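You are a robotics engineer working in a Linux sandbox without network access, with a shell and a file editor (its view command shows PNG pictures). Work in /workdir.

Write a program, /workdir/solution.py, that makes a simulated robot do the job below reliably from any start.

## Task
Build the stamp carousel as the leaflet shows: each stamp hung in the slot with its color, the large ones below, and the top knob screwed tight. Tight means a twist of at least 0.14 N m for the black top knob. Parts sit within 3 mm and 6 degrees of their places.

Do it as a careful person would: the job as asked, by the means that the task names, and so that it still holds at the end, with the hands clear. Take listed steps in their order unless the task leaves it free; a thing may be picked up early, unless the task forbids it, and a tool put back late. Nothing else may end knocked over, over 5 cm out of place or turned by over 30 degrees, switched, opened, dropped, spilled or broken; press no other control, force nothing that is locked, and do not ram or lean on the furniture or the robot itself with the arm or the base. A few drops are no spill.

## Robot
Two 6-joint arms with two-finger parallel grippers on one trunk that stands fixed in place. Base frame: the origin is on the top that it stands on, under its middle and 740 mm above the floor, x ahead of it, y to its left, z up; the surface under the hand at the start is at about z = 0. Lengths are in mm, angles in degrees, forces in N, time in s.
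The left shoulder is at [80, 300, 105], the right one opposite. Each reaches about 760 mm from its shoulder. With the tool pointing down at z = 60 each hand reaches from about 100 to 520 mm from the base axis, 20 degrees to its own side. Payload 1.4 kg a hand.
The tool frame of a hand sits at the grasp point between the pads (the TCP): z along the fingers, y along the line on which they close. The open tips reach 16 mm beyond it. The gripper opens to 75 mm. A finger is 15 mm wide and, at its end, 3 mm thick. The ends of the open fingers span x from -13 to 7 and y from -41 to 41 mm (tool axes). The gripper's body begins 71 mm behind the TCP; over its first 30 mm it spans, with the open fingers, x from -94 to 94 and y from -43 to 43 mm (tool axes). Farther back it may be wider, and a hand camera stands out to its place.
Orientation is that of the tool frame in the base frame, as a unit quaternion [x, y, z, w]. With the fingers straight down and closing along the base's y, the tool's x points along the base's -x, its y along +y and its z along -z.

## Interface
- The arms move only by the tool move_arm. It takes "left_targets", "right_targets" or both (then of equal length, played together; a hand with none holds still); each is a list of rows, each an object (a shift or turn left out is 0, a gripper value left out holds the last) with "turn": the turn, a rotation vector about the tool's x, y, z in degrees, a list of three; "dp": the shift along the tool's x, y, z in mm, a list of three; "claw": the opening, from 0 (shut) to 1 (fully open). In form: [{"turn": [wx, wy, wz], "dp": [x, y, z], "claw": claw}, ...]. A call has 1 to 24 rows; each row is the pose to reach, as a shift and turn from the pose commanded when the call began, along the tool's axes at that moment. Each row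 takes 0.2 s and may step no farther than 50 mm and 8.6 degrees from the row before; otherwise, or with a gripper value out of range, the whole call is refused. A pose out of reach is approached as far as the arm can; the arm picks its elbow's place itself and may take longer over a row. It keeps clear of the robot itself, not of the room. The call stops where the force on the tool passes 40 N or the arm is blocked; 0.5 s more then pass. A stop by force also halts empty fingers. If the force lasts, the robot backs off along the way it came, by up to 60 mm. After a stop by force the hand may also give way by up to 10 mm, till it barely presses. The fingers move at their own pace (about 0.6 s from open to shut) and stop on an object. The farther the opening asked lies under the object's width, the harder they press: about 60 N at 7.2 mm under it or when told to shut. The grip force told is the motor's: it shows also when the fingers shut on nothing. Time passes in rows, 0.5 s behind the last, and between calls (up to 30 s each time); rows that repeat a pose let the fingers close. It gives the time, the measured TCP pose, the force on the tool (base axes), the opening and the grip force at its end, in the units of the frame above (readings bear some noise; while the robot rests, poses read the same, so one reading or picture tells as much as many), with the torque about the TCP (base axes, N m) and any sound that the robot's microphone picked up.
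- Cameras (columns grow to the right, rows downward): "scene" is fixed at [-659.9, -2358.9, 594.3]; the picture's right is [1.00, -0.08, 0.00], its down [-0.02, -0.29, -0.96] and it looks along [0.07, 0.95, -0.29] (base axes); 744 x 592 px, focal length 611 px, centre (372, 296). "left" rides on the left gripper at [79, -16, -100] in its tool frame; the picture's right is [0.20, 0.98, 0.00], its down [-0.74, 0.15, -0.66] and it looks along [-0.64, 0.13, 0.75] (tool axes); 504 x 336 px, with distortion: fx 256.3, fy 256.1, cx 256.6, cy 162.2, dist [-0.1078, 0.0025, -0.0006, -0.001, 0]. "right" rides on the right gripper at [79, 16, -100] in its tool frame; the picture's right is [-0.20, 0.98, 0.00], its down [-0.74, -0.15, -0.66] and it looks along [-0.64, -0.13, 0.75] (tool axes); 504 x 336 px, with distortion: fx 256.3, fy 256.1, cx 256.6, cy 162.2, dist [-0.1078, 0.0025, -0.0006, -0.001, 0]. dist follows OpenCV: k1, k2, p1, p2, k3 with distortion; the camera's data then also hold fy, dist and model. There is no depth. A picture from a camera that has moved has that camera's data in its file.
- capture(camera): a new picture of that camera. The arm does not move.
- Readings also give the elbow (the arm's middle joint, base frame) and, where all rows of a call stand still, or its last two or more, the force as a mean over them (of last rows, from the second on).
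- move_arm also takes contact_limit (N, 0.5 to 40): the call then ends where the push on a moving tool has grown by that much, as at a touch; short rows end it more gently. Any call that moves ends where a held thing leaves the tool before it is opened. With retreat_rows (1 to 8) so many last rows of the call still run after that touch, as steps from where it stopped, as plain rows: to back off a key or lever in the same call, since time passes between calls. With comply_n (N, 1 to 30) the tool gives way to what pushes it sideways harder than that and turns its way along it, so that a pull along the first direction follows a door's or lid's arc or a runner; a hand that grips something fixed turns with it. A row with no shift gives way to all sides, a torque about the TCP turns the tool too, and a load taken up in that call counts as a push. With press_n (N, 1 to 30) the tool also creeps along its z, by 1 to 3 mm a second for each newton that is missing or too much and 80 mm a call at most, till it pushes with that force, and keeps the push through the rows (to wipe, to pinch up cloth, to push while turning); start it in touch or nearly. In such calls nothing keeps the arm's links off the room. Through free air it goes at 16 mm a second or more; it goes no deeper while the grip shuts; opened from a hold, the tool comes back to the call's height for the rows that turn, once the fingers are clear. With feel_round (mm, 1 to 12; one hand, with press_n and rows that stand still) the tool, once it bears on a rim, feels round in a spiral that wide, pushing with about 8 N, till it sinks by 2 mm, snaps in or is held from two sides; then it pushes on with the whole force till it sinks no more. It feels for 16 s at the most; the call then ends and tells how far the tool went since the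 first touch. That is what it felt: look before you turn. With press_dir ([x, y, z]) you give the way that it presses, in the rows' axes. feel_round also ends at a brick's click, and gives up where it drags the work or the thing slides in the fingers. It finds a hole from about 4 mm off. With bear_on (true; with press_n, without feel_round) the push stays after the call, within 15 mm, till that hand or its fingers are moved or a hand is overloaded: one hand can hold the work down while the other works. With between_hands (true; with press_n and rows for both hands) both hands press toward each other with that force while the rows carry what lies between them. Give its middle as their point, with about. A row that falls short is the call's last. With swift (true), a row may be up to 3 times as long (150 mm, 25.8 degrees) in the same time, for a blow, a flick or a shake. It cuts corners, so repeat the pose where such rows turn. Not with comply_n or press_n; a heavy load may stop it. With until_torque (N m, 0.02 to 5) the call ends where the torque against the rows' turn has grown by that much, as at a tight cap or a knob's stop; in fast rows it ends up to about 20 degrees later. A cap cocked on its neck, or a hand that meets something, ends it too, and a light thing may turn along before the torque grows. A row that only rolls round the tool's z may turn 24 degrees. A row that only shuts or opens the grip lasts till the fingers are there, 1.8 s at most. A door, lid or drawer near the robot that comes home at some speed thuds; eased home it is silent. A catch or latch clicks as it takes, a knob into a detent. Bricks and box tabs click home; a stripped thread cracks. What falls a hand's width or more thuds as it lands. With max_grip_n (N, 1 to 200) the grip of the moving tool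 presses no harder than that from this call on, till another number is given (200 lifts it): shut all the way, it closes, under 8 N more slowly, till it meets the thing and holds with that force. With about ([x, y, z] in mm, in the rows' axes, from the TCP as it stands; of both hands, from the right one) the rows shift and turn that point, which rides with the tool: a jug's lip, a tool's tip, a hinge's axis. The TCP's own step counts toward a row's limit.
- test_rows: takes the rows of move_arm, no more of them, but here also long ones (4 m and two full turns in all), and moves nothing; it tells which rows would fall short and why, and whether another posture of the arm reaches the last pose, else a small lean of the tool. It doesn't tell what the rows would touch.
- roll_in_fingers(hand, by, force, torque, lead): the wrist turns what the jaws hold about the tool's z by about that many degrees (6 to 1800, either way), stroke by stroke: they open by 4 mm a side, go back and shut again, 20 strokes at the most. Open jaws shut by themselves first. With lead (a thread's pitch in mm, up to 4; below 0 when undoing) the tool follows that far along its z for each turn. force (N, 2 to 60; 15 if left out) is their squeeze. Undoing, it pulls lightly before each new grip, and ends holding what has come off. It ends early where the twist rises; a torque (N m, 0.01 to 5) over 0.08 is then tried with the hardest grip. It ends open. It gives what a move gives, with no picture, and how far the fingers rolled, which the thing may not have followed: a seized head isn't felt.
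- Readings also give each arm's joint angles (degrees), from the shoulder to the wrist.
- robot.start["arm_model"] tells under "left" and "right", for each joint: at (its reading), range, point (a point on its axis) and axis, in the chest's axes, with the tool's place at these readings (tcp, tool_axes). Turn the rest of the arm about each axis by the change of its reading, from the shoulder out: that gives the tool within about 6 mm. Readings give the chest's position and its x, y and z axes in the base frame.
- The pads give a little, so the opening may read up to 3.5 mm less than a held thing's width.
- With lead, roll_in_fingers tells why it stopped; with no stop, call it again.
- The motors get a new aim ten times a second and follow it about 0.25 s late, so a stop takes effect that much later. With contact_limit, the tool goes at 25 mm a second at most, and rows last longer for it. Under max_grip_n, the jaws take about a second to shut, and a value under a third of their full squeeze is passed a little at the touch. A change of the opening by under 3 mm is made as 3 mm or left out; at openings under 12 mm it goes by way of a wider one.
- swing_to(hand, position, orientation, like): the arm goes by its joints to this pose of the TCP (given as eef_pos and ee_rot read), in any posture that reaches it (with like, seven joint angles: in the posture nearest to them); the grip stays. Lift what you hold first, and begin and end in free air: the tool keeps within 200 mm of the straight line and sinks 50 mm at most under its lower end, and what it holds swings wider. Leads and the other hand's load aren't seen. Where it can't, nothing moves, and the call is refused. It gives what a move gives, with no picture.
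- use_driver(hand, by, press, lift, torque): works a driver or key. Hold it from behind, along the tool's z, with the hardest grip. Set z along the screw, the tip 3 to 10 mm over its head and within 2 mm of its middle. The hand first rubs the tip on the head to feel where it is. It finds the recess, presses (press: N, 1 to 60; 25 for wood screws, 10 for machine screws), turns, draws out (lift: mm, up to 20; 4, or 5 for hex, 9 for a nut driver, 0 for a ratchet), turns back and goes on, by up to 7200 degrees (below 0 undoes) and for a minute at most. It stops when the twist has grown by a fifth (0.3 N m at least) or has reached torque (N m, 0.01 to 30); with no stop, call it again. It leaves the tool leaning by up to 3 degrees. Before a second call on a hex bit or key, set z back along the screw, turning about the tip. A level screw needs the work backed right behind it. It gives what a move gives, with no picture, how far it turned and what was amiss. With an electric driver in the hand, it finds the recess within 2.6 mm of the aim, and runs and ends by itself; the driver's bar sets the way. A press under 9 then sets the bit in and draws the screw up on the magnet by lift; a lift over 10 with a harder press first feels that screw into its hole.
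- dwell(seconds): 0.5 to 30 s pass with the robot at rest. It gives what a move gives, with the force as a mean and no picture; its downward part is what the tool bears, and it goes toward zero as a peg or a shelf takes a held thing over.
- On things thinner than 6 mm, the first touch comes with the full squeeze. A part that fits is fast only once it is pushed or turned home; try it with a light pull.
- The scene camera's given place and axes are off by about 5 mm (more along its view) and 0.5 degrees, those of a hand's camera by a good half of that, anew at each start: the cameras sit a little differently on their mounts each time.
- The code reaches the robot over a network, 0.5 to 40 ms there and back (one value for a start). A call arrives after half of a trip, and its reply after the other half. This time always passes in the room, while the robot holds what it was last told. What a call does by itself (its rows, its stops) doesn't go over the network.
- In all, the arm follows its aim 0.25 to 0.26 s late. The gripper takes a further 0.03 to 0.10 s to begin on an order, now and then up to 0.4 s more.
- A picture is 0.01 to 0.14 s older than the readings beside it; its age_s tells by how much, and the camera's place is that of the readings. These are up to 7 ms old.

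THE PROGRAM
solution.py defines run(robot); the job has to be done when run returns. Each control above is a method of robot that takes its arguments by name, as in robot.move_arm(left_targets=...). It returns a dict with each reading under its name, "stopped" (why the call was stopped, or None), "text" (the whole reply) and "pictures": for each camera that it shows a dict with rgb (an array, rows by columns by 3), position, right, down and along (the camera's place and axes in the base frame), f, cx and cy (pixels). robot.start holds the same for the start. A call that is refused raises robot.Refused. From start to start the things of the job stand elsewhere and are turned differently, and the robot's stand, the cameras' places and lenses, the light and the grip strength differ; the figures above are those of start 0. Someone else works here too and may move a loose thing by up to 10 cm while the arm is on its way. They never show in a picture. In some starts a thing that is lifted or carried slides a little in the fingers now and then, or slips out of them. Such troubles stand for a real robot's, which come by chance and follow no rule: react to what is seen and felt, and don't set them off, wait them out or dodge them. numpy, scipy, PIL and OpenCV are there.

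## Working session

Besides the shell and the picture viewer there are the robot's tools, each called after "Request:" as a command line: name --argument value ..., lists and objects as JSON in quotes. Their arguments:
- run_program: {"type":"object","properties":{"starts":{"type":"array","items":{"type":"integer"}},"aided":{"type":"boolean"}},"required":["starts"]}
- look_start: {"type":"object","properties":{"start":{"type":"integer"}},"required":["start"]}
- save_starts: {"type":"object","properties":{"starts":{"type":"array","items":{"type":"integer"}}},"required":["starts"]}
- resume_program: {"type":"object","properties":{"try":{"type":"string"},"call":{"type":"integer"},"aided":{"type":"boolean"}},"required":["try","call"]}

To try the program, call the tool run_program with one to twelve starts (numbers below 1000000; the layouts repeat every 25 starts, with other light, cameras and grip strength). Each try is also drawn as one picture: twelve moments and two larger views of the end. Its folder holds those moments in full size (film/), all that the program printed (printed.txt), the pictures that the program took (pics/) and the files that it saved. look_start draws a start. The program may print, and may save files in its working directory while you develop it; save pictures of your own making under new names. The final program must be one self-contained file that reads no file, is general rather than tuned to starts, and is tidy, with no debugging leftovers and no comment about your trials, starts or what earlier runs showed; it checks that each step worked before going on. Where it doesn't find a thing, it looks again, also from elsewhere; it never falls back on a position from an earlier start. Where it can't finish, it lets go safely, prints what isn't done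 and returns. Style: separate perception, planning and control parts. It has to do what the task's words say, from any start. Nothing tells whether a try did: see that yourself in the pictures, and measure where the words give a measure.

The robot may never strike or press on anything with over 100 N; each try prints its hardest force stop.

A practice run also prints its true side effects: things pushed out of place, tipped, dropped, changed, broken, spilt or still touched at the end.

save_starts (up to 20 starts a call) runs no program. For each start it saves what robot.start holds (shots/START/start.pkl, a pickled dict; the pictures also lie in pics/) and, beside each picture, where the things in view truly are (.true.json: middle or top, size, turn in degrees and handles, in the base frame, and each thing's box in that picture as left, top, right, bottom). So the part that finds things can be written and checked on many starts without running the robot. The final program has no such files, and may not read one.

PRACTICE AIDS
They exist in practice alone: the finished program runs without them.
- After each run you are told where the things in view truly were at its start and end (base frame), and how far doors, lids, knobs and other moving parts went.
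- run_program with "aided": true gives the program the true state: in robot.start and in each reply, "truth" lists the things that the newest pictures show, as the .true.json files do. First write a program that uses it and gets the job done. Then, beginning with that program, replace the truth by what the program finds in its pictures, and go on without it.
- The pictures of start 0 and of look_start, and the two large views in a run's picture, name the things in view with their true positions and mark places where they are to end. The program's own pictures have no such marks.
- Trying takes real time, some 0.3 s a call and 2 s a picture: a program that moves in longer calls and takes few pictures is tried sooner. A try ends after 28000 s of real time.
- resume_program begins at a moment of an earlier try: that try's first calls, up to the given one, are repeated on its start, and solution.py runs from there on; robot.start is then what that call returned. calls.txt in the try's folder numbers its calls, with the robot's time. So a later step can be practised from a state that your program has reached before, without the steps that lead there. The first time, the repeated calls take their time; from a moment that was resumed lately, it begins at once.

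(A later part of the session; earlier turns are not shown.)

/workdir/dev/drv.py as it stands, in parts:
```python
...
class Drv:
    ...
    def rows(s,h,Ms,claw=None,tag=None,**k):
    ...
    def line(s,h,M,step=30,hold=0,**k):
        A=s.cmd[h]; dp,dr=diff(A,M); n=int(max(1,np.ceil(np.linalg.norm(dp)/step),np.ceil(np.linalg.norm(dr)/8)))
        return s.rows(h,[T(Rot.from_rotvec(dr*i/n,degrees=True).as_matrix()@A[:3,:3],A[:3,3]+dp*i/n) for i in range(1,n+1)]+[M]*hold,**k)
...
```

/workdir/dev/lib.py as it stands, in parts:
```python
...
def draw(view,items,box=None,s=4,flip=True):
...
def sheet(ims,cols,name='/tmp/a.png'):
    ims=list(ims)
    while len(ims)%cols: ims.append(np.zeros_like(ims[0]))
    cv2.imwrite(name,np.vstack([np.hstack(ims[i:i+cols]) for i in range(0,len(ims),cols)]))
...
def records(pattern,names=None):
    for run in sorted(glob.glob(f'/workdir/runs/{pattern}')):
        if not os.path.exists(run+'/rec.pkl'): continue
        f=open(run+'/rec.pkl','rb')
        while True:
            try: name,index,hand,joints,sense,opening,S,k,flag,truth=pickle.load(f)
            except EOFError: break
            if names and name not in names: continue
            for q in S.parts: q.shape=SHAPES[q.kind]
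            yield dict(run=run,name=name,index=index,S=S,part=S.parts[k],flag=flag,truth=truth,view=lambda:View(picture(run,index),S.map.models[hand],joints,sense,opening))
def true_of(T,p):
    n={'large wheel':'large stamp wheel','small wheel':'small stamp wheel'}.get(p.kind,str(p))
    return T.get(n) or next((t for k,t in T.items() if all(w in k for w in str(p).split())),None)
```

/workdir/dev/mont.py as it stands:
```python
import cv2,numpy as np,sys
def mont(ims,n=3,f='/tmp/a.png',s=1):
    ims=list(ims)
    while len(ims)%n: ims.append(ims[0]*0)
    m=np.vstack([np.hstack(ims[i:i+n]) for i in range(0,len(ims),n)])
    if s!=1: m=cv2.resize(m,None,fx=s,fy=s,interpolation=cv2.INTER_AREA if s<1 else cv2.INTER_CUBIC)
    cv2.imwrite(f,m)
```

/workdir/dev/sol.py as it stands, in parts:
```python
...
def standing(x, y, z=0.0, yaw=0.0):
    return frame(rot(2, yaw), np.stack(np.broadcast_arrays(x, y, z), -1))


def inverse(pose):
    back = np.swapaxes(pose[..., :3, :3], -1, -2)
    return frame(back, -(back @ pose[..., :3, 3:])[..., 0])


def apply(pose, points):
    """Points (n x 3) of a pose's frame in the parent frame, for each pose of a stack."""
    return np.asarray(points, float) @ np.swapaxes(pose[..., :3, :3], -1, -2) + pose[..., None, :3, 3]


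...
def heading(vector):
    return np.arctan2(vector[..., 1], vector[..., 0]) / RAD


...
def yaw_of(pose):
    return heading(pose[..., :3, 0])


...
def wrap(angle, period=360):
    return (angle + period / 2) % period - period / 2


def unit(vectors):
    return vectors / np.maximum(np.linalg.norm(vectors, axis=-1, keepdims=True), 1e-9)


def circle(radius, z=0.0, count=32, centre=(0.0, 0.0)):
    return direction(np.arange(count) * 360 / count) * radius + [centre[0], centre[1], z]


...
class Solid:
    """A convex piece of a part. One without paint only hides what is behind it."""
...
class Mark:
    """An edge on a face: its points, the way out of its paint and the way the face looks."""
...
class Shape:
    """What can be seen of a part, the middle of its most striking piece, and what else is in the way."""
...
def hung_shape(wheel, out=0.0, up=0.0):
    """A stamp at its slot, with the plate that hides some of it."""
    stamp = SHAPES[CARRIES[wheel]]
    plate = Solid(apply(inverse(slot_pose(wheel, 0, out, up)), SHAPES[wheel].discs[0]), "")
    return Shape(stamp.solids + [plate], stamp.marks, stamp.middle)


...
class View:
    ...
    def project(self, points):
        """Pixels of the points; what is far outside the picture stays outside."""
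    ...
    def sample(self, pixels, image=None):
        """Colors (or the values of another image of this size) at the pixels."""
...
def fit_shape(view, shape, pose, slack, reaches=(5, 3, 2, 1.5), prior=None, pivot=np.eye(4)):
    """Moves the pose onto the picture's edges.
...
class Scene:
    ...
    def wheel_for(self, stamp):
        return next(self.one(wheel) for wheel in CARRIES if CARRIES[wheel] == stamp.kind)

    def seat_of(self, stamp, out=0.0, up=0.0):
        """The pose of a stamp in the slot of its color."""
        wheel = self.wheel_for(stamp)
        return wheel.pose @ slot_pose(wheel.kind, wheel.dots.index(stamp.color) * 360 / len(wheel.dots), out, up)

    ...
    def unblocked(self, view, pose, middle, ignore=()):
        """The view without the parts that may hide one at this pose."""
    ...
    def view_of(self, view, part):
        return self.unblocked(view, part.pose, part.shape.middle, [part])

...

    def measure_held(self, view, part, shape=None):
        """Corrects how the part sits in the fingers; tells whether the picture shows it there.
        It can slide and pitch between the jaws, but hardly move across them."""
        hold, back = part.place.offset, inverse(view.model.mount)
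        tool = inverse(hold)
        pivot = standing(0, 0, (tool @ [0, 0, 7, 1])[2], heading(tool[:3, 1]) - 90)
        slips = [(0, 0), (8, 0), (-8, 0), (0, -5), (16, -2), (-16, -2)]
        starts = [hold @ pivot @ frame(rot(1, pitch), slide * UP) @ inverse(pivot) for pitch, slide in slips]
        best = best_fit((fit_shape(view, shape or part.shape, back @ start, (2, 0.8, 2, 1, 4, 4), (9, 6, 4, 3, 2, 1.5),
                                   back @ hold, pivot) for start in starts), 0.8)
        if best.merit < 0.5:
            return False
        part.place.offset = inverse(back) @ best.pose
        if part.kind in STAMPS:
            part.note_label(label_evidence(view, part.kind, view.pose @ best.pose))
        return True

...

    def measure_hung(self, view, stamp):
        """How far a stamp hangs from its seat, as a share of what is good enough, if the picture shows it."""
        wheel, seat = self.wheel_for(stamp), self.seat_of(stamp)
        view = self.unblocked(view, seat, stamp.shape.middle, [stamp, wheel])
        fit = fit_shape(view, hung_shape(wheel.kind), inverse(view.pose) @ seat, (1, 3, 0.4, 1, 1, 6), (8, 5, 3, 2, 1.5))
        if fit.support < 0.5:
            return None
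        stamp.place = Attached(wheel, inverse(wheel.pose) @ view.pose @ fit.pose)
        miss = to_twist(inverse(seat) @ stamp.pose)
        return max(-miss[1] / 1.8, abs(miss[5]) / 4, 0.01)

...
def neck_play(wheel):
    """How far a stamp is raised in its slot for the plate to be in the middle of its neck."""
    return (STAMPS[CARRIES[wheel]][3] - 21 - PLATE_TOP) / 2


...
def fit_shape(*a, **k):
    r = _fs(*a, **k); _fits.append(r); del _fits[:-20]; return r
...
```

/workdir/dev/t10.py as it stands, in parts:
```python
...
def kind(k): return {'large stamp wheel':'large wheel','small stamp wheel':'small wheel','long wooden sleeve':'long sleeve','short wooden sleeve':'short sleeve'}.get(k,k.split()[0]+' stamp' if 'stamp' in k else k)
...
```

Request:
run_program --starts '[1,7,11,22]' --aided true

```text
start 1: the program ran to its end; ended at 1703 s after 852 calls; force stops 0; side effects: none; picture: runs/026_start1/film.png
truly, at the start (base frame, mm): long wooden sleeve middle [399.0, 21.0, 33.0], turned 35.0 degrees; large stamp wheel middle [395.0, 345.0, 15.0], turned -85.0 degrees; large blue stamp middle [361.0, 571.0, 32.0], turned -74.0 degrees; large green stamp middle [200.0, 187.0, 32.0], turned 57.0 degrees; large pink stamp middle [375.0, 504.0, 32.0], turned 77.0 degrees; large teal stamp middle [216.0, -74.0, 32.0], turned 139.0 degrees; short wooden sleeve middle [491.0, 216.0, 23.0], turned 70.0 degrees; small stamp wheel middle [402.0, -100.0, 15.0], turned -17.0 degrees; small orange stamp middle [106.0, -112.0, 29.0], turned -84.0 degrees; small green stamp middle [241.0, 98.0, 29.0], turned 117.0 degrees; small red stamp middle [244.0, -3.0, 29.0], turned -15.0 degrees; small blue stamp middle [288.0, 36.0, 29.0],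 turned -68.0 degrees; small yellow stamp middle [473.0, 34.0, 29.0], turned 111.0 degrees; brass collar middle [460.0, 148.0, 4.0], turned 132.0 degrees; black top knob middle [129.0, 67.0, 15.0], turned 180.0 degrees; binder front cover middle [465.0, -296.0, 16.0], turned 0.0 degrees
truly, at the end (base frame, mm): large stamp wheel middle [335.0, 140.0, 98.0], turned -88.0 degrees; large red stamp middle [338.0, 71.0, 75.0], turned 3.0 degrees; large green stamp middle [332.0, 209.0, 75.0], turned -178.0 degrees; large pink stamp middle [284.0, 187.0, 75.0], turned -130.0 degrees; large teal stamp middle [266.0, 137.0, 75.0], turned -87.0 degrees; large orange stamp middle [288.0, 88.0, 75.0], turned -43.0 degrees; small stamp wheel middle [335.0, 140.0, 173.0], turned 86.0 degrees; small black stamp middle [339.0, 192.0, 153.0], turned 176.0 degrees; small orange stamp middle [292.0, 169.0, 153.0], turned -125.0 degrees; small green stamp middle [289.0, 119.0, 153.0], turned -68.0 degrees; small red stamp middle [331.0, 90.0, 153.0], turned -4.0 degrees; small blue stamp middle [377.0, 111.0, 153.0], turned -170.0 degrees; brass collar middle [335.0, 141.0, 192.0], turned 147.0 degrees; black top knob middle [335.0, 141.0, 212.0], turned 180.0 degrees; yellow tab card middle [297.0, -382.0, 14.0], turned 0.0 degrees; green tab card middle [297.0, -296.0, 14.0], turned 0.0 degrees
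Trying again: out of reach.
Trying again: out of reach.
Trying again: row 9 (row 9: the arm would meet the robot's body; short by 4.0 mm and 0.0 degrees).
Trying again: the knob is not where it was.
The carousel is built and its knob is tight.
calls 852 pics 190 clock 1703 real 737 cpu 64

start 7: the program ran to its end; ended at 321 s after 163 calls; force stops 0; side effects: none; picture: runs/026_start7/film.png
truly, at the start (base frame, mm): long wooden sleeve middle [513.0, 421.0, 33.0], turned 117.0 degrees; large stamp wheel middle [407.0, 865.0, 15.0], turned 88.0 degrees; large red stamp middle [365.0, 667.0, 32.0], turned -15.0 degrees; large blue stamp middle [156.0, 401.0, 32.0], turned 75.0 degrees; large yellow stamp middle [218.0, 611.0, 32.0], turned -89.0 degrees; large purple stamp middle [67.0, 616.0, 32.0], turned 124.0 degrees; large green stamp middle [72.0, 744.0, 32.0], turned -13.0 degrees; large pink stamp middle [285.0, 593.0, 32.0], turned -148.0 degrees; large teal stamp middle [365.0, 540.0, 32.0], turned -120.0 degrees; large orange stamp middle [215.0, 475.0, 32.0], turned 100.0 degrees; short wooden sleeve middle [431.0, 680.0, 23.0], turned -49.0 degrees; small stamp wheel middle [328.0, 275.0, 15.0], turned -89.0 degrees; small black stamp middle [153.0, 179.0, 29.0], turned -65.0 degrees; small orange stamp middle [359.0, 140.0, 29.0], turned -162.0 degrees; small green stamp middle [190.0, 319.0, 29.0], turned -11.0 degrees; small red stamp middle [510.0, 377.0, 29.0], turned 81.0 degrees
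truly, at the end (base frame, mm): long wooden sleeve middle [336.0, 440.0, 51.0], turned 77.0 degrees; large stamp wheel middle [481.0, 811.0, 15.0], turned 89.0 degrees; large red stamp middle [365.0, 667.0, 32.0], turned -15.0 degrees; large yellow stamp middle [218.0, 611.0, 32.0], turned -89.0 degrees; large purple stamp middle [67.0, 616.0, 32.0], turned 124.0 degrees; large green stamp middle [72.0, 744.0, 32.0], turned -13.0 degrees; large teal stamp middle [215.0, 714.0, 32.0], turned -93.0 degrees; short wooden sleeve middle [431.0, 680.0, 23.0], turned -49.0 degrees; small stamp wheel middle [267.0, 220.0, 15.0], turned -100.0 degrees; small black stamp middle [153.0, 179.0, 29.0], turned -65.0 degrees; small green stamp middle [190.0, 319.0, 29.0], turned -11.0 degrees; small blue stamp middle [111.0, 558.0, 29.0], turned 86.0 degrees; brass collar middle [77.0, 425.0, 4.0], turned 32.0 degrees; black top knob middle [446.0, 558.0, 15.0], turned -6.0 degrees; binder back board middle [325.0, -326.0, 41.0], turned -90.0 degrees; carousel foot middle [335.0, 440.0, 104.0], turned -90.0 degrees
Trying again: the large wheel is not where it was.
Stopping: no hand can do the next step.
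Not done: large wheel not fitted, small wheel not fitted, knob not fitted, short sleeve not fitted, large orange stamp not fitted, small blue stamp not fitted, collar not fitted, small green stamp not fitted, small yellow stamp not fitted, large purple stamp not fitted, large blue stamp not fitted, large green stamp not fitted, small red stamp not fitted, small black stamp not fitted, large red stamp not fitted, large pink stamp not fitted, large yellow stamp not fitted, large teal stamp not fitted, small orange stamp not fitted, knob not tight.
calls 163 pics 48 clock 321 real 135 cpu 37

start 11: the program ran to its end; ended at 1078 s after 540 calls; force stops 0; side effects: none; picture: runs/026_start11/film.png
truly, at the start (base frame, mm): long wooden sleeve middle [504.0, -325.0, 33.0], turned 65.0 degrees; large stamp wheel middle [421.0, 55.0, 15.0], turned -50.0 degrees; large red stamp middle [203.0, 70.0, 32.0], turned 149.0 degrees; large yellow stamp middle [205.0, 153.0, 32.0], turned -178.0 degrees; large purple stamp middle [339.0, 261.0, 32.0], turned 158.0 degrees; large green stamp middle [410.0, 248.0, 32.0], turned -102.0 degrees; large pink stamp middle [65.0, -153.0, 32.0], turned 63.0 degrees; large teal stamp middle [229.0, 264.0, 32.0], turned 41.0 degrees; large orange stamp middle [169.0, -183.0, 32.0], turned -150.0 degrees; short wooden sleeve middle [360.0, -290.0, 23.0], turned -120.0 degrees; small stamp wheel middle [422.0, -456.0, 15.0], turned -175.0 degrees; small black stamp middle [158.0, -392.0, 29.0], turned 109.0 degrees; small orange stamp middle [264.0, -371.0, 29.0], turned -71.0 degrees; small green stamp middle [233.0, -187.0, 29.0], turned 92.0 degrees; small red stamp middle [132.0, -324.0, 29.0], turned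 -164.0 degrees; small yellow stamp middle [272.0, -279.0, 29.0], turned -169.0 degrees
truly, at the end (base frame, mm): long wooden sleeve middle [335.0, -160.0, 51.0], turned 79.0 degrees; large stamp wheel middle [335.0, -160.0, 98.0], turned -161.0 degrees; large red stamp middle [269.0, -182.0, 75.0], turned -73.0 degrees; large blue stamp middle [304.0, -222.0, 75.0], turned -22.0 degrees; large yellow stamp middle [358.0, -224.0, 75.0], turned 18.0 degrees; large purple stamp middle [397.0, -189.0, 75.0], turned 62.0 degrees; large green stamp middle [400.0, -136.0, 75.0], turned 109.0 degrees; large pink stamp middle [364.0, -96.0, 75.0], turned 153.0 degrees; large teal stamp middle [312.0, -93.0, 75.0], turned -161.0 degrees; large orange stamp middle [271.0, -130.0, 75.0], turned -118.0 degrees; short wooden sleeve middle [387.0, -322.0, 10.0], turned -142.0 degrees; small stamp wheel middle [422.0, -456.0, 15.0], turned -175.0 degrees; small black stamp middle [158.0, -392.0, 29.0], turned 109.0 degrees; small orange stamp middle [264.0, -371.0, 29.0], turned -71.0 degrees; small green stamp middle [219.0, -472.0, 29.0], turned 0.0 degrees; small red stamp middle [132.0, -324.0, 29.0], turned -164.0 degrees
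Trying again: the large green stamp is not in its slot.
Trying again: stopped in row 6 (right hand): the held thing left the tool; the commanded pose is now the measured one.
Trying again: out of reach.
Trying again: the large pink stamp is not in its slot.
Trying again: the large pink stamp is not in its slot.
Trying again: the fingers did not get round the large yellow stamp.
Trying again: the large blue stamp is not in its slot.
Trying again: stopped in row 6 (right hand): the held thing left the tool; the commanded pose is now the measured one.
Trying again: the short sleeve was not found.
Stopping: the short sleeve could not be fitted.
Not done: small wheel not fitted, knob not fitted, collar not fitted, small green stamp not fitted, short sleeve not fitted, small blue stamp not fitted, small black stamp not fitted, small red stamp not fitted, small yellow stamp not fitted, small orange stamp not fitted, knob not tight.
calls 540 pics 152 clock 1078 real 405 cpu 73

start 22: the program ran to its end; ended at 2277 s after 1244 calls; force stops 0; side effects: none; picture: runs/026_start22/film.png
truly, at the start (base frame, mm): long wooden sleeve middle [491.0, 51.0, 33.0], turned -157.0 degrees; large stamp wheel middle [450.0, 475.0, 15.0], turned -70.0 degrees; large red stamp middle [175.0, 524.0, 32.0], turned -144.0 degrees; large blue stamp middle [292.0, 466.0, 32.0], turned -36.0 degrees; large yellow stamp middle [286.0, 585.0, 32.0], turned -124.0 degrees; large purple stamp middle [217.0, 455.0, 32.0], turned -14.0 degrees; large green stamp middle [295.0, 359.0, 32.0], turned 84.0 degrees; large pink stamp middle [238.0, 526.0, 32.0], turned 14.0 degrees; large teal stamp middle [119.0, 644.0, 32.0], turned -140.0 degrees; large orange stamp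 middle [24.0, 443.0, 32.0], turned 106.0 degrees; short wooden sleeve middle [305.0, 118.0, 23.0], turned 164.0 degrees; small stamp wheel middle [363.0, -8.0, 15.0], turned 178.0 degrees; small black stamp middle [142.0, 171.0, 29.0], turned -150.0 degrees; small orange stamp middle [501.0, 285.0, 29.0], turned -116.0 degrees; small green stamp middle [154.0, 374.0, 29.0], turned 96.0 degrees; small red stamp middle [226.0, 17.0, 29.0], turned 106.0 degrees
truly, at the end (base frame, mm): large stamp wheel middle [335.0, 240.0, 98.0], turned 127.0 degrees; large red stamp middle [293.0, 294.0, 75.0], turned -140.0 degrees; large blue stamp middle [266.0, 249.0, 75.0], turned -98.0 degrees; large yellow stamp middle [279.0, 198.0, 75.0], turned -56.0 degrees; large purple stamp middle [324.0, 169.0, 75.0], turned -8.0 degrees; large green stamp middle [376.0, 184.0, 75.0], turned 36.0 degrees; large pink stamp middle [403.0, 229.0, 75.0], turned 80.0 degrees; short wooden sleeve middle [336.0, 241.0, 136.0], turned 78.0 degrees; small stamp wheel middle [335.0, 241.0, 173.0], turned 179.0 degrees; small black stamp middle [284.0, 241.0, 153.0], turned -88.0 degrees; small orange stamp middle [309.0, 196.0, 153.0], turned -32.0 degrees; small green stamp middle [360.0, 196.0, 153.0], turned 29.0 degrees; small red stamp middle [387.0, 240.0, 153.0], turned 86.0 degrees; small blue stamp middle [362.0, 285.0, 153.0], turned 150.0 degrees; small yellow stamp middle [310.0, 286.0, 153.0], turned -150.0 degrees; brass collar middle [335.0, 241.0, 192.0], turned -81.0 degrees
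Trying again: the long sleeve did not go on the post.
Trying again: the long sleeve did not go on the post.
Trying again: the long sleeve did not go on the post.
Trying again: the large wheel is not where it was.
Trying again: row 8 (row 8: the arm would meet the robot's body; short by 3.0 mm and 0.0 degrees).
Trying again: out of reach.
Trying again: the small yellow stamp is not in its slot.
Trying again: the small yellow stamp is not in its slot.
Trying again: row 2 (row 2: the arm would meet the robot's body; short by 4.0 mm and 0.0 degrees).
Trying again: row 5 (row 5: the arm would meet the robot's body; short by 4.0 mm and 0.0 degrees).
The carousel is built and its knob is tight.
calls 1244 pics 280 clock 2277 real 977 cpu 74
```

```bash
cd /workdir/runs; t() { sed 's/  */ /g; s/np.float64//g' $1/trace.txt; }; t 026_start1 | sed -n '/TAKE.*collar/,$p' | cut -c1-120 | grep -v -E "width|release" | (head -32; echo ...; tail -14); echo; t 026_start22 | tail -9 | cut -c1-120; for s in 1 11 22; do t 026_start$s | grep hung | sed 's/.*hung//' | awk '{printf "%s/%s,%s|%s,%s ", $1,$(NF-5),$(NF-9),$(NF-2),$NF}' | tr -d '[]'; echo; done
```

```text
[567 p150 1176s] TAKE left collar cost 3.7 tilt -30 way 0 ang 0.0 [461. 145. 0.]
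[572 p151 1187s] seen sup 0.89 n 71 x1 [ 0.2 -0.2 0.6 -0. -0. 1.3] label 0.0
[576 p152 1194s] held True sup 0.95 n 65 x1 [ 0.1 -0.1 0.2 -1.2 0.2 0.3] label 0.0 
[576 p152 1194s] POST left collar cost 1.8 tilt -29 way 0 ang 0.0 [ 0. 0. 188.]
[579 p153 1201s] held True sup 0.83 n 65 x1 [ 0.1 -0.1 -0.2 0.1 -0.1 0.1] label 0.0 
[581 p153 1206s] tapped in [ -0.4 0.2 200. ]
[584 p153 1210s] caught True [ 0.8 0.5 199.4]
[586 p154 1212s] held True sup 0.82 n 65 x6 [-0. -0.2 0.3 -1.2 0.1 -0.7] label 0.0 
[588 p155 1214s] threaded True sup 0.66 n 95 x1 [ -0.2 0.2 189.1]
[589 p155 1215s] TAKE left knob cost 0.2 tilt 33 way 0 ang 0.0 [128.8 66.6 0. ]
[594 p156 1225s] seen sup 0.99 n 93 x1 [-0.9 0.5 0.7 0.1 -0. 2.5] label 0.0
[597 p156 1231s] TROUBLE row 9 (row 9: the arm would meet the robot's body; short by 4.0 mm and 0.0 degrees)
[597 p156 1231s] TAKE left knob cost 0.3 tilt 33 way 0 ang 0.0 [128.8 66.6 0. ]
[601 p157 1236s] seen sup 0.10 n 93 x1 False label 0.0
[601 p157 1236s] refind knob (125, 0.66) False [0. 0.] 0 label 0.0
[601 p157 1236s] TROUBLE the knob is not where it was
[601 p157 1236s] SEARCH knob
[601 p157 1236s] close look [128.8 66.6 20. ]
[604 p158 1240s] refind knob ((130.0), 0.66) True [67.4 49.3] 2 label 0.0
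[604 p158 1240s] TAKE left knob cost 0.5 tilt 33 way 0 ang 0.0 [196.1 115.9 0. ]
[608 p159 1250s] seen sup 0.92 n 92 x1 [-0.5 -0.2 -0.1 -0.1 -0.1 -2.2] label 0.0
[612 p160 1257s] held True sup 0.73 n 60 x6 [ 0.3 -0.2 0.2 -0. 1.9 -0.4] label 0.0 
[612 p160 1257s] POST left knob cost 0.2 tilt 35 way 0 ang 0.0 [ 0. 0. 196.]
[615 p161 1264s] held True sup 0.98 n 61 x1 [-0. 0.2 0.4 -0.4 -1.6 0.2] label 0.0 
[617 p161 1269s] tapped in [ 1.1 -0.2 204.1]
[620 p161 1273s] caught True [ 1.1 0.7 204.3]
[621 p161 1277s] screw ((-54.179867609244), False) [ 0.9 -0.1 203.9] 0.13
[623 p162 1278s] threaded True sup 0.88 n 106 x1 [ 0.7 -0.1 204. ]
[628 p163 1286s] threaded True sup 0.90 n 94 x1 [ 0.3 0.9 204.4]
[631 p163 1294s] screw ((-78.95257731947422), False) [ 0.5 0.4 204. ] 0.1
[635 p164 1301s] threaded True sup 0.86 n 101 x1 [ -0. 0.4 204.2]
[638 p164 1309s] screw ((-79.53955450099278), False) [ 0.7 0.6 203.7] 0.13
...
[794 p185 1603s] threaded True sup 0.80 n 94 x1 [ -0.3 1.4 198.7]
[798 p185 1612s] screw ((-79.46235411916551), False) [ 0.1 1.4 198.3] 0.13
[802 p186 1619s] threaded True sup 0.87 n 95 x1 [ -0.4 1.4 198.4]
[806 p186 1630s] screw ((-79.38098976681498), False) [ -0. 1.3 197.9] 0.12
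[810 p187 1636s] threaded True sup 0.86 n 109 x1 [ -0.3 0.8 198. ]
[814 p187 1646s] screw ((-79.31018936982083), False) [ 0.3 1. 197.8] 0.13
[818 p188 1653s] threaded True sup 0.87 n 98 x1 [ -0.5 0.7 197.9]
[822 p188 1662s] screw ((-79.24157471421373), False) [ 0.2 1.6 197.3] 0.08
[826 p189 1669s] threaded True sup 0.85 n 98 x1 [ -0.6 0.7 197.5]
[830 p189 1678s] screw ((-79.12483257236568), False) [ 0.1 1.9 196.9] 0.2
[834 p190 1685s] threaded True sup 0.84 n 96 x1 [ -0.3 1. 196.8]
[837 p190 1689s] STOP stopped in row 3 (left hand): the torque grew by the amount asked; the commanded pose is now the m
[838 p190 1690s] screw ((-4.264522469058591), True) [ -0.4 0.4 197. ] -0.03
[848 p190 1698s] twist 0.25 0.11

[1222 p279 2240s] width 28.4
[1223 p279 2248s] screw ((-59.26301497790001), False) [ -0.3 0.9 197.5] 0.09
[1224 p279 2248s] release at [ -0.7 -0.3 197. ]
[1227 p280 2254s] threaded True sup 0.90 n 109 x1 [ -0.1 1.3 196.9]
[1229 p280 2257s] width 28.4
[1230 p280 2264s] STOP stopped in row 19 (left hand): the torque grew by the amount asked; the commanded pose is now the
[1231 p280 2265s] screw ((-51.24626347986512), True) [ -0.2 -0.1 196.4] -0.03
[1240 p280 2272s] twist 0.4 0.13
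[1241 p280 2272s] release at [ -0.5 0.2 196.3]
0.96/-3.9,0.7|-2,-0.6 0.23/0.9,2.4|0,-0.4 0.11/0.3,-0.2|1,0.6 0.43/0.9,-0.8|0,0.7 0.1/0.4,-0.2|-3,0.2 0.45/-1.8,0.5|-2,0.9 1.24/,-0.1|5,-0.3 1.06/4.2,0.6|5,-0.3 0.02/-0.1,0.2|2,-0.8 0.12/-0.5,0.3|0,-0.0 1.52/-6.1,2.3|0,-0.3 0.52/2.1,-0.1|0,-0.3 0.04/-0.2,0.4|0,-0.3 0.05/-0.2,-0.1|1,1.1 0.19/-0.8,0.6|0,0.0 0.04/0.2,2.6|0,0.5 0.64/2.6,0.4|-1,-0.4 0.25/,0.|-2,-0.0 0.42/-1.7,-0.|-1,-0.5 0.68/2.7,0.1|1,-0.3 0.19/-0.8,2.1|1,-0.3 0.46/-1.8,3.|0,-0.7 0.3/1.2,0.3|15,-0.5 
0.56/2.2,0.4|-2,0.3 0.24/,-0.3|-1,-0.1 0.61/2.4,0.2|-1,-0.4 0.15/-0.2,-0.3|-2,-0.0 1.05/4.2,-1.4|4,4.4 2.28/,-0.1|4,4.4 0.35/-1.4,-0.2|-2,0.4 0.66/-2.6,0.6|1,0.4 0.14/-0.2,-0.2|-2,-0.7 0.05/0.2,0.1|0,0.4 0.48/-1.9,-0.5|4,0.8 0.65/-2.6,2.4|-2,1.7 
0.79/3.2,0.4|0,0.5 1.46/5.8,2.3|-1,0.1 0.9/-3.6,2.1|-1,0.1 0.32/1.3,1.5|2,0.4 0.66/2.7,0.2|0,-0.3 0.55/-2.2,-0.2|-3,0.2 0.52/-2.1,0.2|0,0.4 0.12/0.5,1.5|0,2.4 0.11/-0.4,0.4|0,0.7 2.04/8.2,-0.9|0,-0.3 0.06/0.2,-0.|0,-0.3 0.63/-2.5,0.4|0,-0.4 0.31/1.2,-0.1|3,0.0 0.15/0.6,-0.1|1,0.8 0.19/0.8,-0.2|12,386.1 0.19/0.7,1.5|2,0.2 0.52/2.1,-0.|-1,-0.4 0.24/0.6,-0.4|14,385.1 0.66/-2.6,0.|-1,385.1 0.83/0.7,-1.5|8,125.1 0.14/0.6,-0.1|-1,-0.4 0.57/2.3,1.6|0,-0.4 
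```

```bash
cd /workdir/dev && cat > y1.py <<'E'
from lib import *
ims=[];rows=[]
for r in records('026*',['measure_held']):
    p,S=r['part'],r['S']
    if p.kind not in STAMPS or r['flag']: continue
    t=true_of(r['truth'],p); v=r['view']()
    ok=S.measure_held(v,p); e=wrap(yaw_of(p.pose)-t['yaw'],180)
    rows.append((p.kind[0],e))
    if abs(e)>3.5 and len(ims)<12 or len(rows)%14==0 and len(ims)<12:
        pose=inverse(v.pose)@p.pose; c=v.project(apply(pose,[[0,0,22]]))[0]
        im=np.hstack([draw(v,[(p.shape,pose,(255,255,0))]*k,(c[0]-38,c[1]-55,76,100),3.2) for k in (0,1)]); cv2.putText(im,f"{r['run'][-2:]} p{r['index']} {e:.0f}",(4,14),0,.5,(0,0,255),1); ims.append(im)
for k in 'ls': e=np.array([x[1] for x in rows if x[0]==k]); print(k,len(e),e.mean(),e.std(),np.sort(e).round())
sheet(ims[:9],3)
E
python3 y1.py
```

```text
l 30 -0.5022810196549604 0.9524320992295916 [-2. -2. -2. -1. -1. -1. -1. -1. -1. -1. -1. -1. -1. -1. -1. -1. -0. -0. -0. -0. -0. -0.  0.  0.  0.  0.  0.  0.  1.  3.]
s 21 3.717035525837003 14.394321430432747 [-4. -2. -2. -2. -2. -2. -1. -1. -1. -1. -1. -0. -0. -0.  0.  0.  1.  1.  2. 42. 53.]
```

View /tmp/a.png

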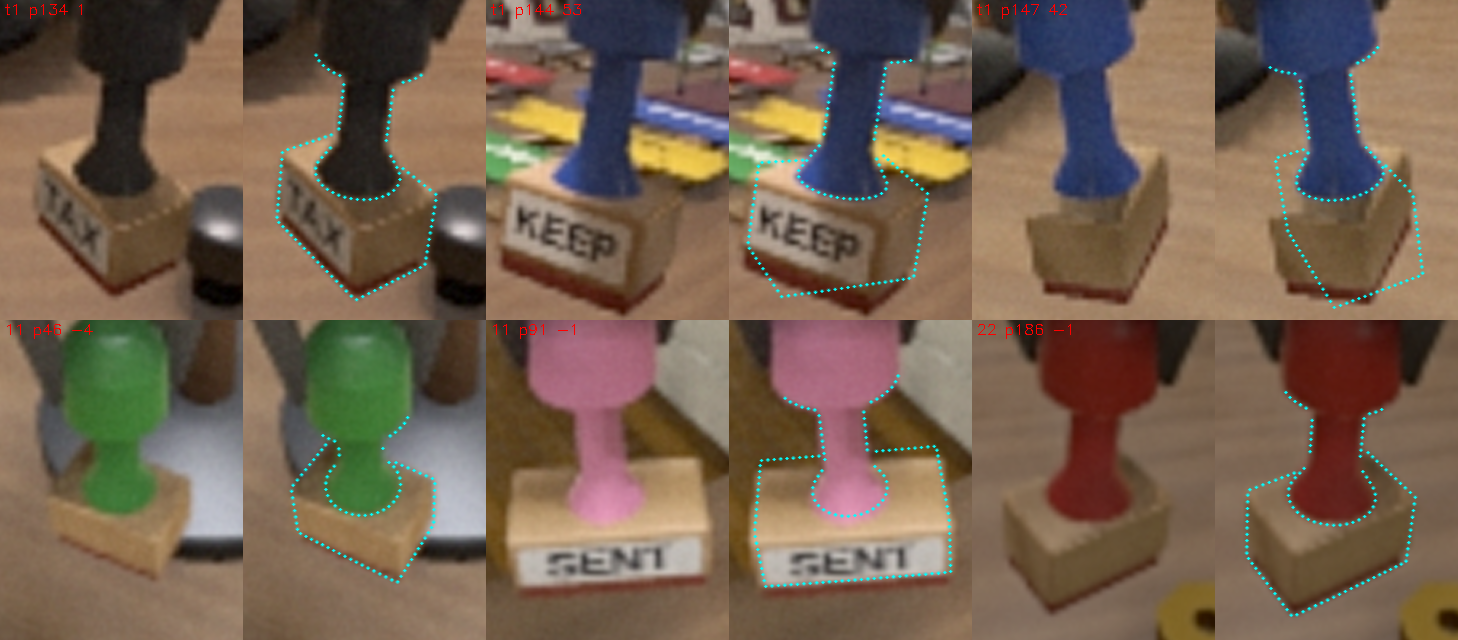

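```bash
cd /workdir/dev && cat > y2.py <<'E'
from lib import *
acc={}
for r in records('026*',['measure_held']):
    p,S=r['part'],r['S']
    if p.kind not in STAMPS: continue
    if r['flag'] and np.linalg.norm(p.pose[:2,3]-S.pose[:2,3])<80: continue
    t=true_of(r['truth'],p); v=r['view']()
    S.measure_held(v,p); e=wrap(yaw_of(p.pose)-t['yaw'])
    if abs(e)>3 or abs(p.pose[2,3]-t['foot_top_z'][0])>9: continue
    pose=inverse(v.pose)@p.pose; eye=unit(inverse(pose)[:3,3]); L,W=STAMPS[p.kind][:2]
    u,z=np.meshgrid(np.arange(-22,22.01,.125),np.arange(19,-4.01,-.125))
    for name,n,pts in (('front',-eye[1],np.stack([u,-W+0*u,z],-1)),('back',eye[1],np.stack([u,W+0*u,z],-1)),('end',abs(eye[0]),np.stack([np.sign(eye[0])*L+0*u,u,z],-1))):
        if n>.55: acc.setdefault((p.kind,name),[]).append(v.sample(v.project(apply(pose,pts.reshape(-1,3))).reshape(*u.shape,2)))
ims=[]
for k in sorted(acc):
    a=np.array(acc[k]); a=a/np.median(a,(1,2,3),keepdims=True)*110; im=np.clip(np.median(a,0)[...,::-1],0,255).astype(np.uint8).copy()
    L,W=STAMPS[k[0]][:2]; h=W if k[1]=='end' else L
    for x in np.arange(-20,21,5): cv2.line(im,(int((x+22)*8),178),(int((x+22)*8),185),(0,255,0))
    for z in np.arange(0,16): cv2.line(im,(0,int((19-z)*8)),(6+6*(z%5==0),int((19-z)*8)),(0,255,0))
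    for x in(-h,h):
        for z in (0,15.3): cv2.circle(im,(int((x+22)*8),int((19-z)*8)),2,(255,255,0),-1)
    cv2.putText(im,f'{k} {len(a)}',(20,12),0,.4,(0,0,255),1); ims.append(im)
    m=np.median(a,0); col=m[:,int((22-h*.7)*8):int((22+h*.7)*8)].mean(1); g=np.linalg.norm(np.gradient(col,axis=0),axis=1); zz=19-np.arange(len(g))/8
    row=m[int((19-12)*8):int((19-5)*8)].mean(0); g2=np.linalg.norm(np.gradient(row,axis=0),axis=1); row=m[int((19-1.4)*8):int((19-.6)*8)].mean(0); g3=np.linalg.norm(np.gradient(row,axis=0),axis=1)
    pk=lambda g,x:[(float(x[i]),round(float(g[i]),1)) for i in range(4,len(g)-4) if g[i]==g[i-4:i+5].max() and g[i]>2]
    xx=np.arange(len(g2))/8-22; print(k,'z',pk(g,zz),'\n   x',[q for q in pk(g2,xx) if abs(q[0])>h-4],'die',pk(g3,xx))
sheet(ims,3)
E
python3 y2.py
```

```text
('large stamp', 'end') z [(15.0, 2.1), (13.625, 4.8), (2.5, 5.2), (0.25, 5.8)] 
   x [(-10.125, 3.2), (10.125, 4.9), (12.25, 2.8)] die [(-9.75, 6.3), (-8.75, 4.9), (9.25, 3.7), (10.0, 3.9), (12.0, 2.7)]
('large stamp', 'front') z [(12.875, 8.3), (10.875, 5.9), (5.75, 7.4), (3.125, 11.5), (0.5, 4.7)] 
   x [(-20.625, 2.3), (-19.5, 3.5), (-17.625, 11.3), (-17.0, 11.0), (-15.25, 4.5), (17.0, 13.9), (18.5, 3.8), (20.125, 6.0)] die [(-20.125, 2.3), (-17.75, 6.7), (17.5, 7.3)]
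('small stamp', 'back') z [(16.625, 5.2), (13.5, 3.6), (2.375, 5.0), (0.0, 7.0)] 
   x [(-12.5, 4.2), (11.75, 3.7)] die [(-11.5, 7.7), (10.375, 2.7), (11.125, 3.2), (12.375, 7.0), (18.375, 3.2), (20.0, 2.9)]
('small stamp', 'end') z [(15.875, 2.8), (13.75, 5.4), (2.5, 5.0), (0.25, 9.7)] 
   x [(-10.625, 2.3), (-9.25, 4.3), (-7.5, 3.9), (8.125, 4.5), (9.5, 4.0), (10.125, 4.1), (11.0, 3.2)] die [(-20.875, 2.3), (-15.625, 4.1), (-11.5, 3.2), (-8.5, 6.1), (-7.5, 8.0), (-6.625, 6.7), (-1.625, 2.1), (8.25, 8.6), (15.625, 3.1), (17.625, 3.5)]
('small stamp', 'front') z [(16.5, 2.1), (12.75, 5.7), (11.125, 7.7), (5.625, 6.8), (3.25, 10.2), (0.125, 13.8)] 
   x [(-19.125, 4.5), (-12.375, 7.0), (-10.625, 8.6), (-8.875, 4.4), (8.375, 3.6), (10.5, 7.0), (12.0, 5.3), (12.75, 2.8), (16.875, 2.0)] die [(-18.5, 6.1), (-12.25, 7.8), (-11.25, 12.7), (5.5, 3.0), (10.75, 10.6), (13.25, 4.3)]
```

View /tmp/a.png

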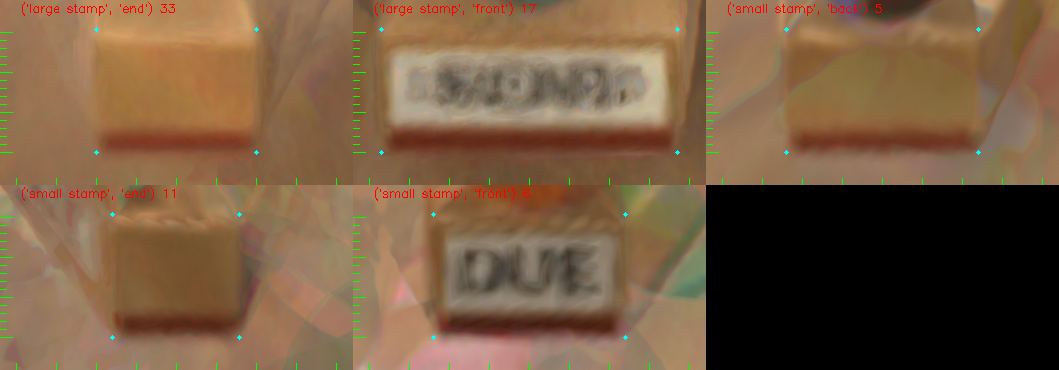

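```bash
cd /workdir/dev && cat > y3.py <<'E'
from lib import *
def edge(a,b,outward,facing,paint):
    n=max(3,int(np.linalg.norm(np.subtract(a,b))/1.6)); 
    return Mark(np.linspace(a,b,n),np.tile(outward,(n,1)).astype(float),np.tile(facing,(n,1)).astype(float),paint)
def detailed(kind,top=True,label=True,zt=14.1):
    L,W=STAMPS[kind][:2]; s=SHAPES[kind]
    solids=[Solid(box((1-L,L-1),(1-W,W-1),(-0.4,2.5)),'die'),Solid(box((-L,L),(-W,W),(2.5,15.3)),'wood')]+s.solids[1:]
    marks=[]
    if top:
        for sg in (-1,1):
            marks.append(edge((2-L,sg*W,zt),(L-2,sg*W,zt),UP,(0,sg,0),'face'))
            marks.append(edge((sg*L,2-W,zt),(sg*L,W-2,zt),UP,(sg,0,0),'face'))
    if label:
        marks=[m for m in marks if m.facing[0,1]>-1]+[edge((3-L,-W,12.9),(L-3,-W,12.9),UP,(0,-1,0),'face')]
    return Shape(solids,marks,s.middle)
VAR={'plain':lambda k:SHAPES[k],'die':lambda k:detailed(k,False,False),'die+top':lambda k:detailed(k,True,False),'all':detailed}
res={}
recs=[r for r in records('026*',['measure_held','measure_hung','measure']) if r['part'].kind in STAMPS]
for r in recs:
    p,S=r['part'],r['S']; t=true_of(r['truth'],p)
    if not t or t['tilt']>12: continue
    v=r['view'](); name=r['name']; extra=[]; pivot=np.eye(4); pose=p.pose
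    if name=='measure_held':
        rad=np.linalg.norm(p.pose[:2,3]-S.pose[:2,3]); w=S.wheel_for(p)
        if r['flag']:
            if rad<WHEELS[w.kind][0]: continue
            extra=hung_shape(w.kind,37,neck_play(w.kind)).solids[-1:]
        tool=inverse(p.place.offset); pivot=standing(0,0,(tool@[0,0,7,1])[2],heading(tool[:3,1])-90); slack=(2,.8,2,1,4,4)
    elif name=='measure_hung':
        w=S.wheel_for(p); pose=S.seat_of(p); v=S.unblocked(v,pose,p.shape.middle,[p,w]); extra=hung_shape(w.kind).solids[-1:]; slack=(1,3,.4,1,1,6)
    else: v=S.view_of(v,p); slack=(4,4,1.2,.6,.6,5)
    if np.linalg.norm(pose[:2,3]-t['centre'][:2])>40: continue
    pose=pose@standing(0,0,0,180*(abs(wrap(yaw_of(pose)-t['yaw']))>90))
    for key,f in VAR.items():
        s=f(p.kind); s=Shape(s.solids+extra,s.marks,s.middle)
        first=fit_shape(v,s,inverse(v.pose)@pose,slack,(9,6,4,3,2,1.5),None,pivot)
        fits=[first]+[fit_shape(v,s,first.pose@standing(0,0,0,a),slack,(4,3,2,1.5),inverse(v.pose)@pose@standing(0,0,0,a),pivot) for a in (-10,10,-22,22,-45,45,-67,67,90)]
        b=max(fits,key=lambda f:f.merit+.02*(f is first)); sd=np.sqrt(np.linalg.inv(b.information+np.diag(1/np.square([2,2,2,2,2,30.])))[5,5])
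        res.setdefault((name,p.kind[0],key),[]).append((wrap(yaw_of(v.pose@b.pose)-t['yaw'],180),b.support,sd,r['index']))
for k in sorted(res):
    e,s,sd,ix=np.array(res[k]).T; print(*k,len(e),f'med {np.median(e):.1f} mad {np.median(abs(e-np.median(e)))*1.48:.1f} sup {np.median(s):.2f} {s.min():.2f} sd {np.median(sd):.2f}','bad',[(int(a),round(float(b),2),round(float(c),1)) for a,b,c in zip(e,s,sd) if abs(a)>3.9])
E
python3 y3.py
```

```text
measure l all 34 med -0.6 mad 0.9 sup 0.00 0.00 sd 30.00 bad []
measure l die 34 med -0.6 mad 0.9 sup 0.00 0.00 sd 30.00 bad []
measure l die+top 34 med -0.6 mad 0.9 sup 0.00 0.00 sd 30.00 bad []
measure l plain 34 med -0.6 mad 0.9 sup 0.00 0.00 sd 30.00 bad []
measure s all 25 med -0.5 mad 2.1 sup 0.00 0.00 sd 30.00 bad [(43, 0.0, 30.0), (52, 0.0, 30.0), (44, 0.0, 30.0), (-4, 0.0, 30.0)]
measure s die 25 med -0.5 mad 2.1 sup 0.00 0.00 sd 30.00 bad [(43, 0.0, 30.0), (52, 0.0, 30.0), (44, 0.0, 30.0), (-4, 0.0, 30.0)]
measure s die+top 25 med -0.5 mad 2.1 sup 0.00 0.00 sd 30.00 bad [(43, 0.0, 30.0), (52, 0.0, 30.0), (44, 0.0, 30.0), (-4, 0.0, 30.0)]
measure s plain 25 med -0.5 mad 2.1 sup 0.00 0.00 sd 30.00 bad [(43, 0.0, 30.0), (52, 0.0, 30.0), (44, 0.0, 30.0), (-4, 0.0, 30.0)]
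measure_held l all 58 med -0.7 mad 1.1 sup 0.00 0.00 sd 30.00 bad [(-6, 0.0, 30.0), (-7, 0.0, 30.0), (-3, 0.0, 30.0)]
measure_held l die 58 med -0.7 mad 1.1 sup 0.00 0.00 sd 30.00 bad [(-6, 0.0, 30.0), (-7, 0.0, 30.0), (-3, 0.0, 30.0)]
measure_held l die+top 58 med -0.7 mad 1.1 sup 0.00 0.00 sd 30.00 bad [(-6, 0.0, 30.0), (-7, 0.0, 30.0), (-3, 0.0, 30.0)]
measure_held l plain 58 med -0.7 mad 1.1 sup 0.00 0.00 sd 30.00 bad [(-6, 0.0, 30.0), (-7, 0.0, 30.0), (-3, 0.0, 30.0)]
measure_held s all 32 med -0.4 mad 1.8 sup 0.00 0.00 sd 30.00 bad [(-5, 0.0, 30.0), (56, 0.0, 30.0), (41, 0.0, 30.0), (41, 0.0, 30.0), (-3, 0.0, 30.0), (-6, 0.0, 30.0), (-4, 0.0, 30.0)]
measure_held s die 32 med -0.4 mad 1.8 sup 0.00 0.00 sd 30.00 bad [(-5, 0.0, 30.0), (56, 0.0, 30.0), (41, 0.0, 30.0), (41, 0.0, 30.0), (-3, 0.0, 30.0), (-6, 0.0, 30.0), (-4, 0.0, 30.0)]
measure_held s die+top 32 med -0.4 mad 1.8 sup 0.00 0.00 sd 30.00 bad [(-5, 0.0, 30.0), (56, 0.0, 30.0), (41, 0.0, 30.0), (41, 0.0, 30.0), (-3, 0.0, 30.0), (-6, 0.0, 30.0), (-4, 0.0, 30.0)]
measure_held s plain 32 med -0.4 mad 1.8 sup 0.00 0.00 sd 30.00 bad [(-5, 0.0, 30.0), (56, 0.0, 30.0), (41, 0.0, 30.0), (41, 0.0, 30.0), (-3, 0.0, 30.0), (-6, 0.0, 30.0), (-4, 0.0, 30.0)]
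measure_hung l all 41 med -0.9 mad 1.4 sup 0.00 0.00 sd 30.00 bad [(-5, 0.0, 30.0), (-4, 0.0, 30.0), (-5, 0.0, 30.0), (-5, 0.0, 30.0), (-4, 0.0, 30.0), (-3, 0.0, 30.0)]
measure_hung l die 41 med -0.9 mad 1.4 sup 0.00 0.00 sd 30.00 bad [(-5, 0.0, 30.0), (-4, 0.0, 30.0), (-5, 0.0, 30.0), (-5, 0.0, 30.0), (-4, 0.0, 30.0), (-3, 0.0, 30.0)]
measure_hung l die+top 41 med -0.9 mad 1.4 sup 0.00 0.00 sd 30.00 bad [(-5, 0.0, 30.0), (-4, 0.0, 30.0), (-5, 0.0, 30.0), (-5, 0.0, 30.0), (-4, 0.0, 30.0), (-3, 0.0, 30.0)]
measure_hung l plain 41 med -0.9 mad 1.4 sup 0.00 0.00 sd 30.00 bad [(-5, 0.0, 30.0), (-4, 0.0, 30.0), (-5, 0.0, 30.0), (-5, 0.0, 30.0), (-4, 0.0, 30.0), (-3, 0.0, 30.0)]
measure_hung s all 12 med -0.3 mad 1.2 sup 0.00 0.00 sd 30.00 bad [(44, 0.0, 30.0)]
measure_hung s die 12 med -0.3 mad 1.2 sup 0.00 0.00 sd 30.00 bad [(44, 0.0, 30.0)]
measure_hung s die+top 12 med -0.3 mad 1.2 sup 0.00 0.00 sd 30.00 bad [(44, 0.0, 30.0)]
measure_hung s plain 12 med -0.3 mad 1.2 sup 0.00 0.00 sd 30.00 bad [(44, 0.0, 30.0)]
```

```bash
cd /workdir/dev && sed -i 's/view=lambda:View(picture(run,index),S.map.models\[hand\],joints,sense,opening))/view=lambda a=(run,index),b=(S.map.models[hand],joints,sense,opening):View(picture(*a),*b))/' lib.py && python3 y3.py | cut -c1-190
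```

```text
measure l all 34 med -0.6 mad 1.1 sup 0.81 0.62 sd 0.45 bad [(-4, 0.72, 0.4), (4, 0.74, 2.0), (-4, 0.73, 0.5)]
measure l die 34 med -0.4 mad 1.1 sup 0.82 0.67 sd 0.46 bad [(-18, 0.69, 1.6)]
measure l die+top 34 med -0.6 mad 0.8 sup 0.82 0.62 sd 0.42 bad [(4, 0.74, 2.0)]
measure l plain 34 med -0.5 mad 1.2 sup 0.87 0.66 sd 0.48 bad [(-5, 0.76, 0.5), (-6, 0.78, 0.7), (4, 0.75, 0.5)]
measure s all 25 med -0.3 mad 1.8 sup 0.81 0.70 sd 0.79 bad [(83, 0.79, 1.2), (-5, 0.84, 1.0), (10, 0.76, 1.0)]
measure s die 25 med -1.1 mad 1.7 sup 0.82 0.69 sd 0.99 bad [(-4, 0.81, 0.6), (5, 0.69, 1.1), (4, 0.83, 1.1), (59, 0.83, 1.2), (-6, 0.81, 1.1), (-5, 0.86, 1.2), (6, 0.73, 1.1)]
measure s die+top 25 med -1.2 mad 1.4 sup 0.81 0.70 sd 0.77 bad [(-6, 0.78, 1.0), (-5, 0.84, 1.0), (4, 0.71, 1.0)]
measure s plain 25 med -0.4 mad 1.8 sup 0.87 0.71 sd 0.95 bad [(-4, 0.91, 0.9), (12, 0.77, 1.8)]
measure_held l all 58 med -0.6 mad 1.3 sup 0.76 0.59 sd 0.38 bad [(-5, 0.68, 0.4), (66, 0.9, 11.0), (-9, 0.59, 0.6), (-5, 0.61, 0.6), (88, 0.77, 1.7), (-4, 0.75, 0.4), (-3, 0.69, 0.4)]
measure_held l die 58 med -0.8 mad 1.2 sup 0.78 0.60 sd 0.39 bad [(-5, 0.69, 0.5), (66, 0.93, 11.0), (-8, 0.6, 0.6), (4, 0.68, 0.5)]
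measure_held l die+top 58 med -0.6 mad 1.0 sup 0.76 0.57 sd 0.39 bad [(-6, 0.7, 0.5), (66, 0.9, 11.0), (88, 0.77, 1.7), (-4, 0.75, 0.4), (4, 0.66, 0.5)]
measure_held l plain 58 med -0.5 mad 0.8 sup 0.82 0.61 sd 0.41 bad [(4, 0.73, 0.7), (6, 0.68, 0.6)]
measure_held s all 32 med -0.9 mad 2.6 sup 0.74 0.64 sd 0.69 bad [(-5, 0.74, 0.7), (45, 0.89, 25.0), (-4, 0.71, 0.6), (-15, 0.69, 1.1), (-6, 0.7, 1.1), (-4, 0.71, 0.7), (64, 0.78, 1.3)]
measure_held s die 32 med -1.1 mad 2.3 sup 0.75 0.64 sd 0.74 bad [(-5, 0.65, 0.8), (45, 0.84, 25.7), (-4, 0.75, 0.8), (-4, 0.69, 0.7), (53, 0.65, 1.1), (-25, 0.73, 5.3), (-9, 0.68, 1.5), (-7
measure_held s die+top 32 med -1.1 mad 2.4 sup 0.73 0.65 sd 0.69 bad [(-5, 0.74, 0.7), (45, 0.89, 25.0), (-5, 0.76, 0.8), (-3, 0.71, 0.7), (-5, 0.69, 0.7), (48, 0.66, 1.1), (-6, 0.7, 1.1), (
measure_held s plain 32 med -0.9 mad 1.3 sup 0.84 0.65 sd 0.68 bad [(45, 0.89, 24.0), (50, 0.71, 1.1), (-4, 0.83, 1.1), (3, 0.65, 1.0)]
measure_hung l all 41 med -2.0 mad 27.3 sup 0.78 0.61 sd 5.82 bad [(-19, 0.85, 6.2), (65, 0.72, 8.7), (-85, 0.68, 9.8), (46, 0.74, 5.8), (-50, 0.73, 7.4), (-67, 0.81, 6.0), (-89, 0.92, 4.4),
measure_hung l die 41 med -1.7 mad 6.6 sup 0.78 0.61 sd 5.72 bad [(65, 0.72, 8.7), (-85, 0.68, 9.8), (46, 0.74, 5.8), (-50, 0.73, 7.6), (-67, 0.81, 6.0), (89, 0.9, 4.1), (-43, 0.83, 6.7), (-
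measure_hung l die+top 41 med -1.7 mad 8.6 sup 0.78 0.61 sd 5.77 bad [(65, 0.72, 8.7), (-85, 0.68, 9.8), (46, 0.74, 5.8), (-50, 0.73, 7.4), (-67, 0.81, 6.0), (-89, 0.9, 3.0), (-43, 0.83, 6.7
measure_hung l plain 41 med -1.9 mad 20.4 sup 0.78 0.61 sd 5.82 bad [(-68, 0.82, 5.5), (65, 0.72, 8.7), (-85, 0.68, 9.8), (46, 0.74, 5.8), (17, 0.83, 7.2), (-27, 0.73, 8.9), (-11, 0.89, 8.2)
measure_hung s all 12 med 14.2 mad 63.2 sup 0.81 0.72 sd 7.73 bad [(68, 0.76, 9.8), (-22, 0.83, 7.8), (68, 0.72, 13.0), (5, 0.77, 2.9), (22, 0.88, 8.7), (-46, 0.78, 9.4), (88, 0.84, 9.6), (4
measure_hung s die 12 med 33.9 mad 48.1 sup 0.82 0.72 sd 7.83 bad [(69, 0.76, 7.8), (-22, 0.83, 7.8), (68, 0.72, 13.0), (5, 0.74, 3.0), (22, 0.88, 8.7), (-68, 0.76, 9.5), (88, 0.84, 9.8), (4
measure_hung s die+top 12 med 4.0 mad 46.5 sup 0.80 0.72 sd 7.65 bad [(-88, 0.78, 8.2), (-22, 0.83, 7.8), (68, 0.72, 13.0), (6, 0.74, 3.0), (22, 0.88, 8.7), (-68, 0.76, 9.3), (88, 0.8, 9.8),
measure_hung s plain 12 med 1.5 mad 40.0 sup 0.81 0.72 sd 7.10 bad [(-9, 0.82, 11.5), (68, 0.72, 13.0), (-89, 0.88, 8.7), (-46, 0.78, 9.3), (88, 0.8, 9.6), (44, 0.76, 6.4), (63, 0.87, 6.7)]
```

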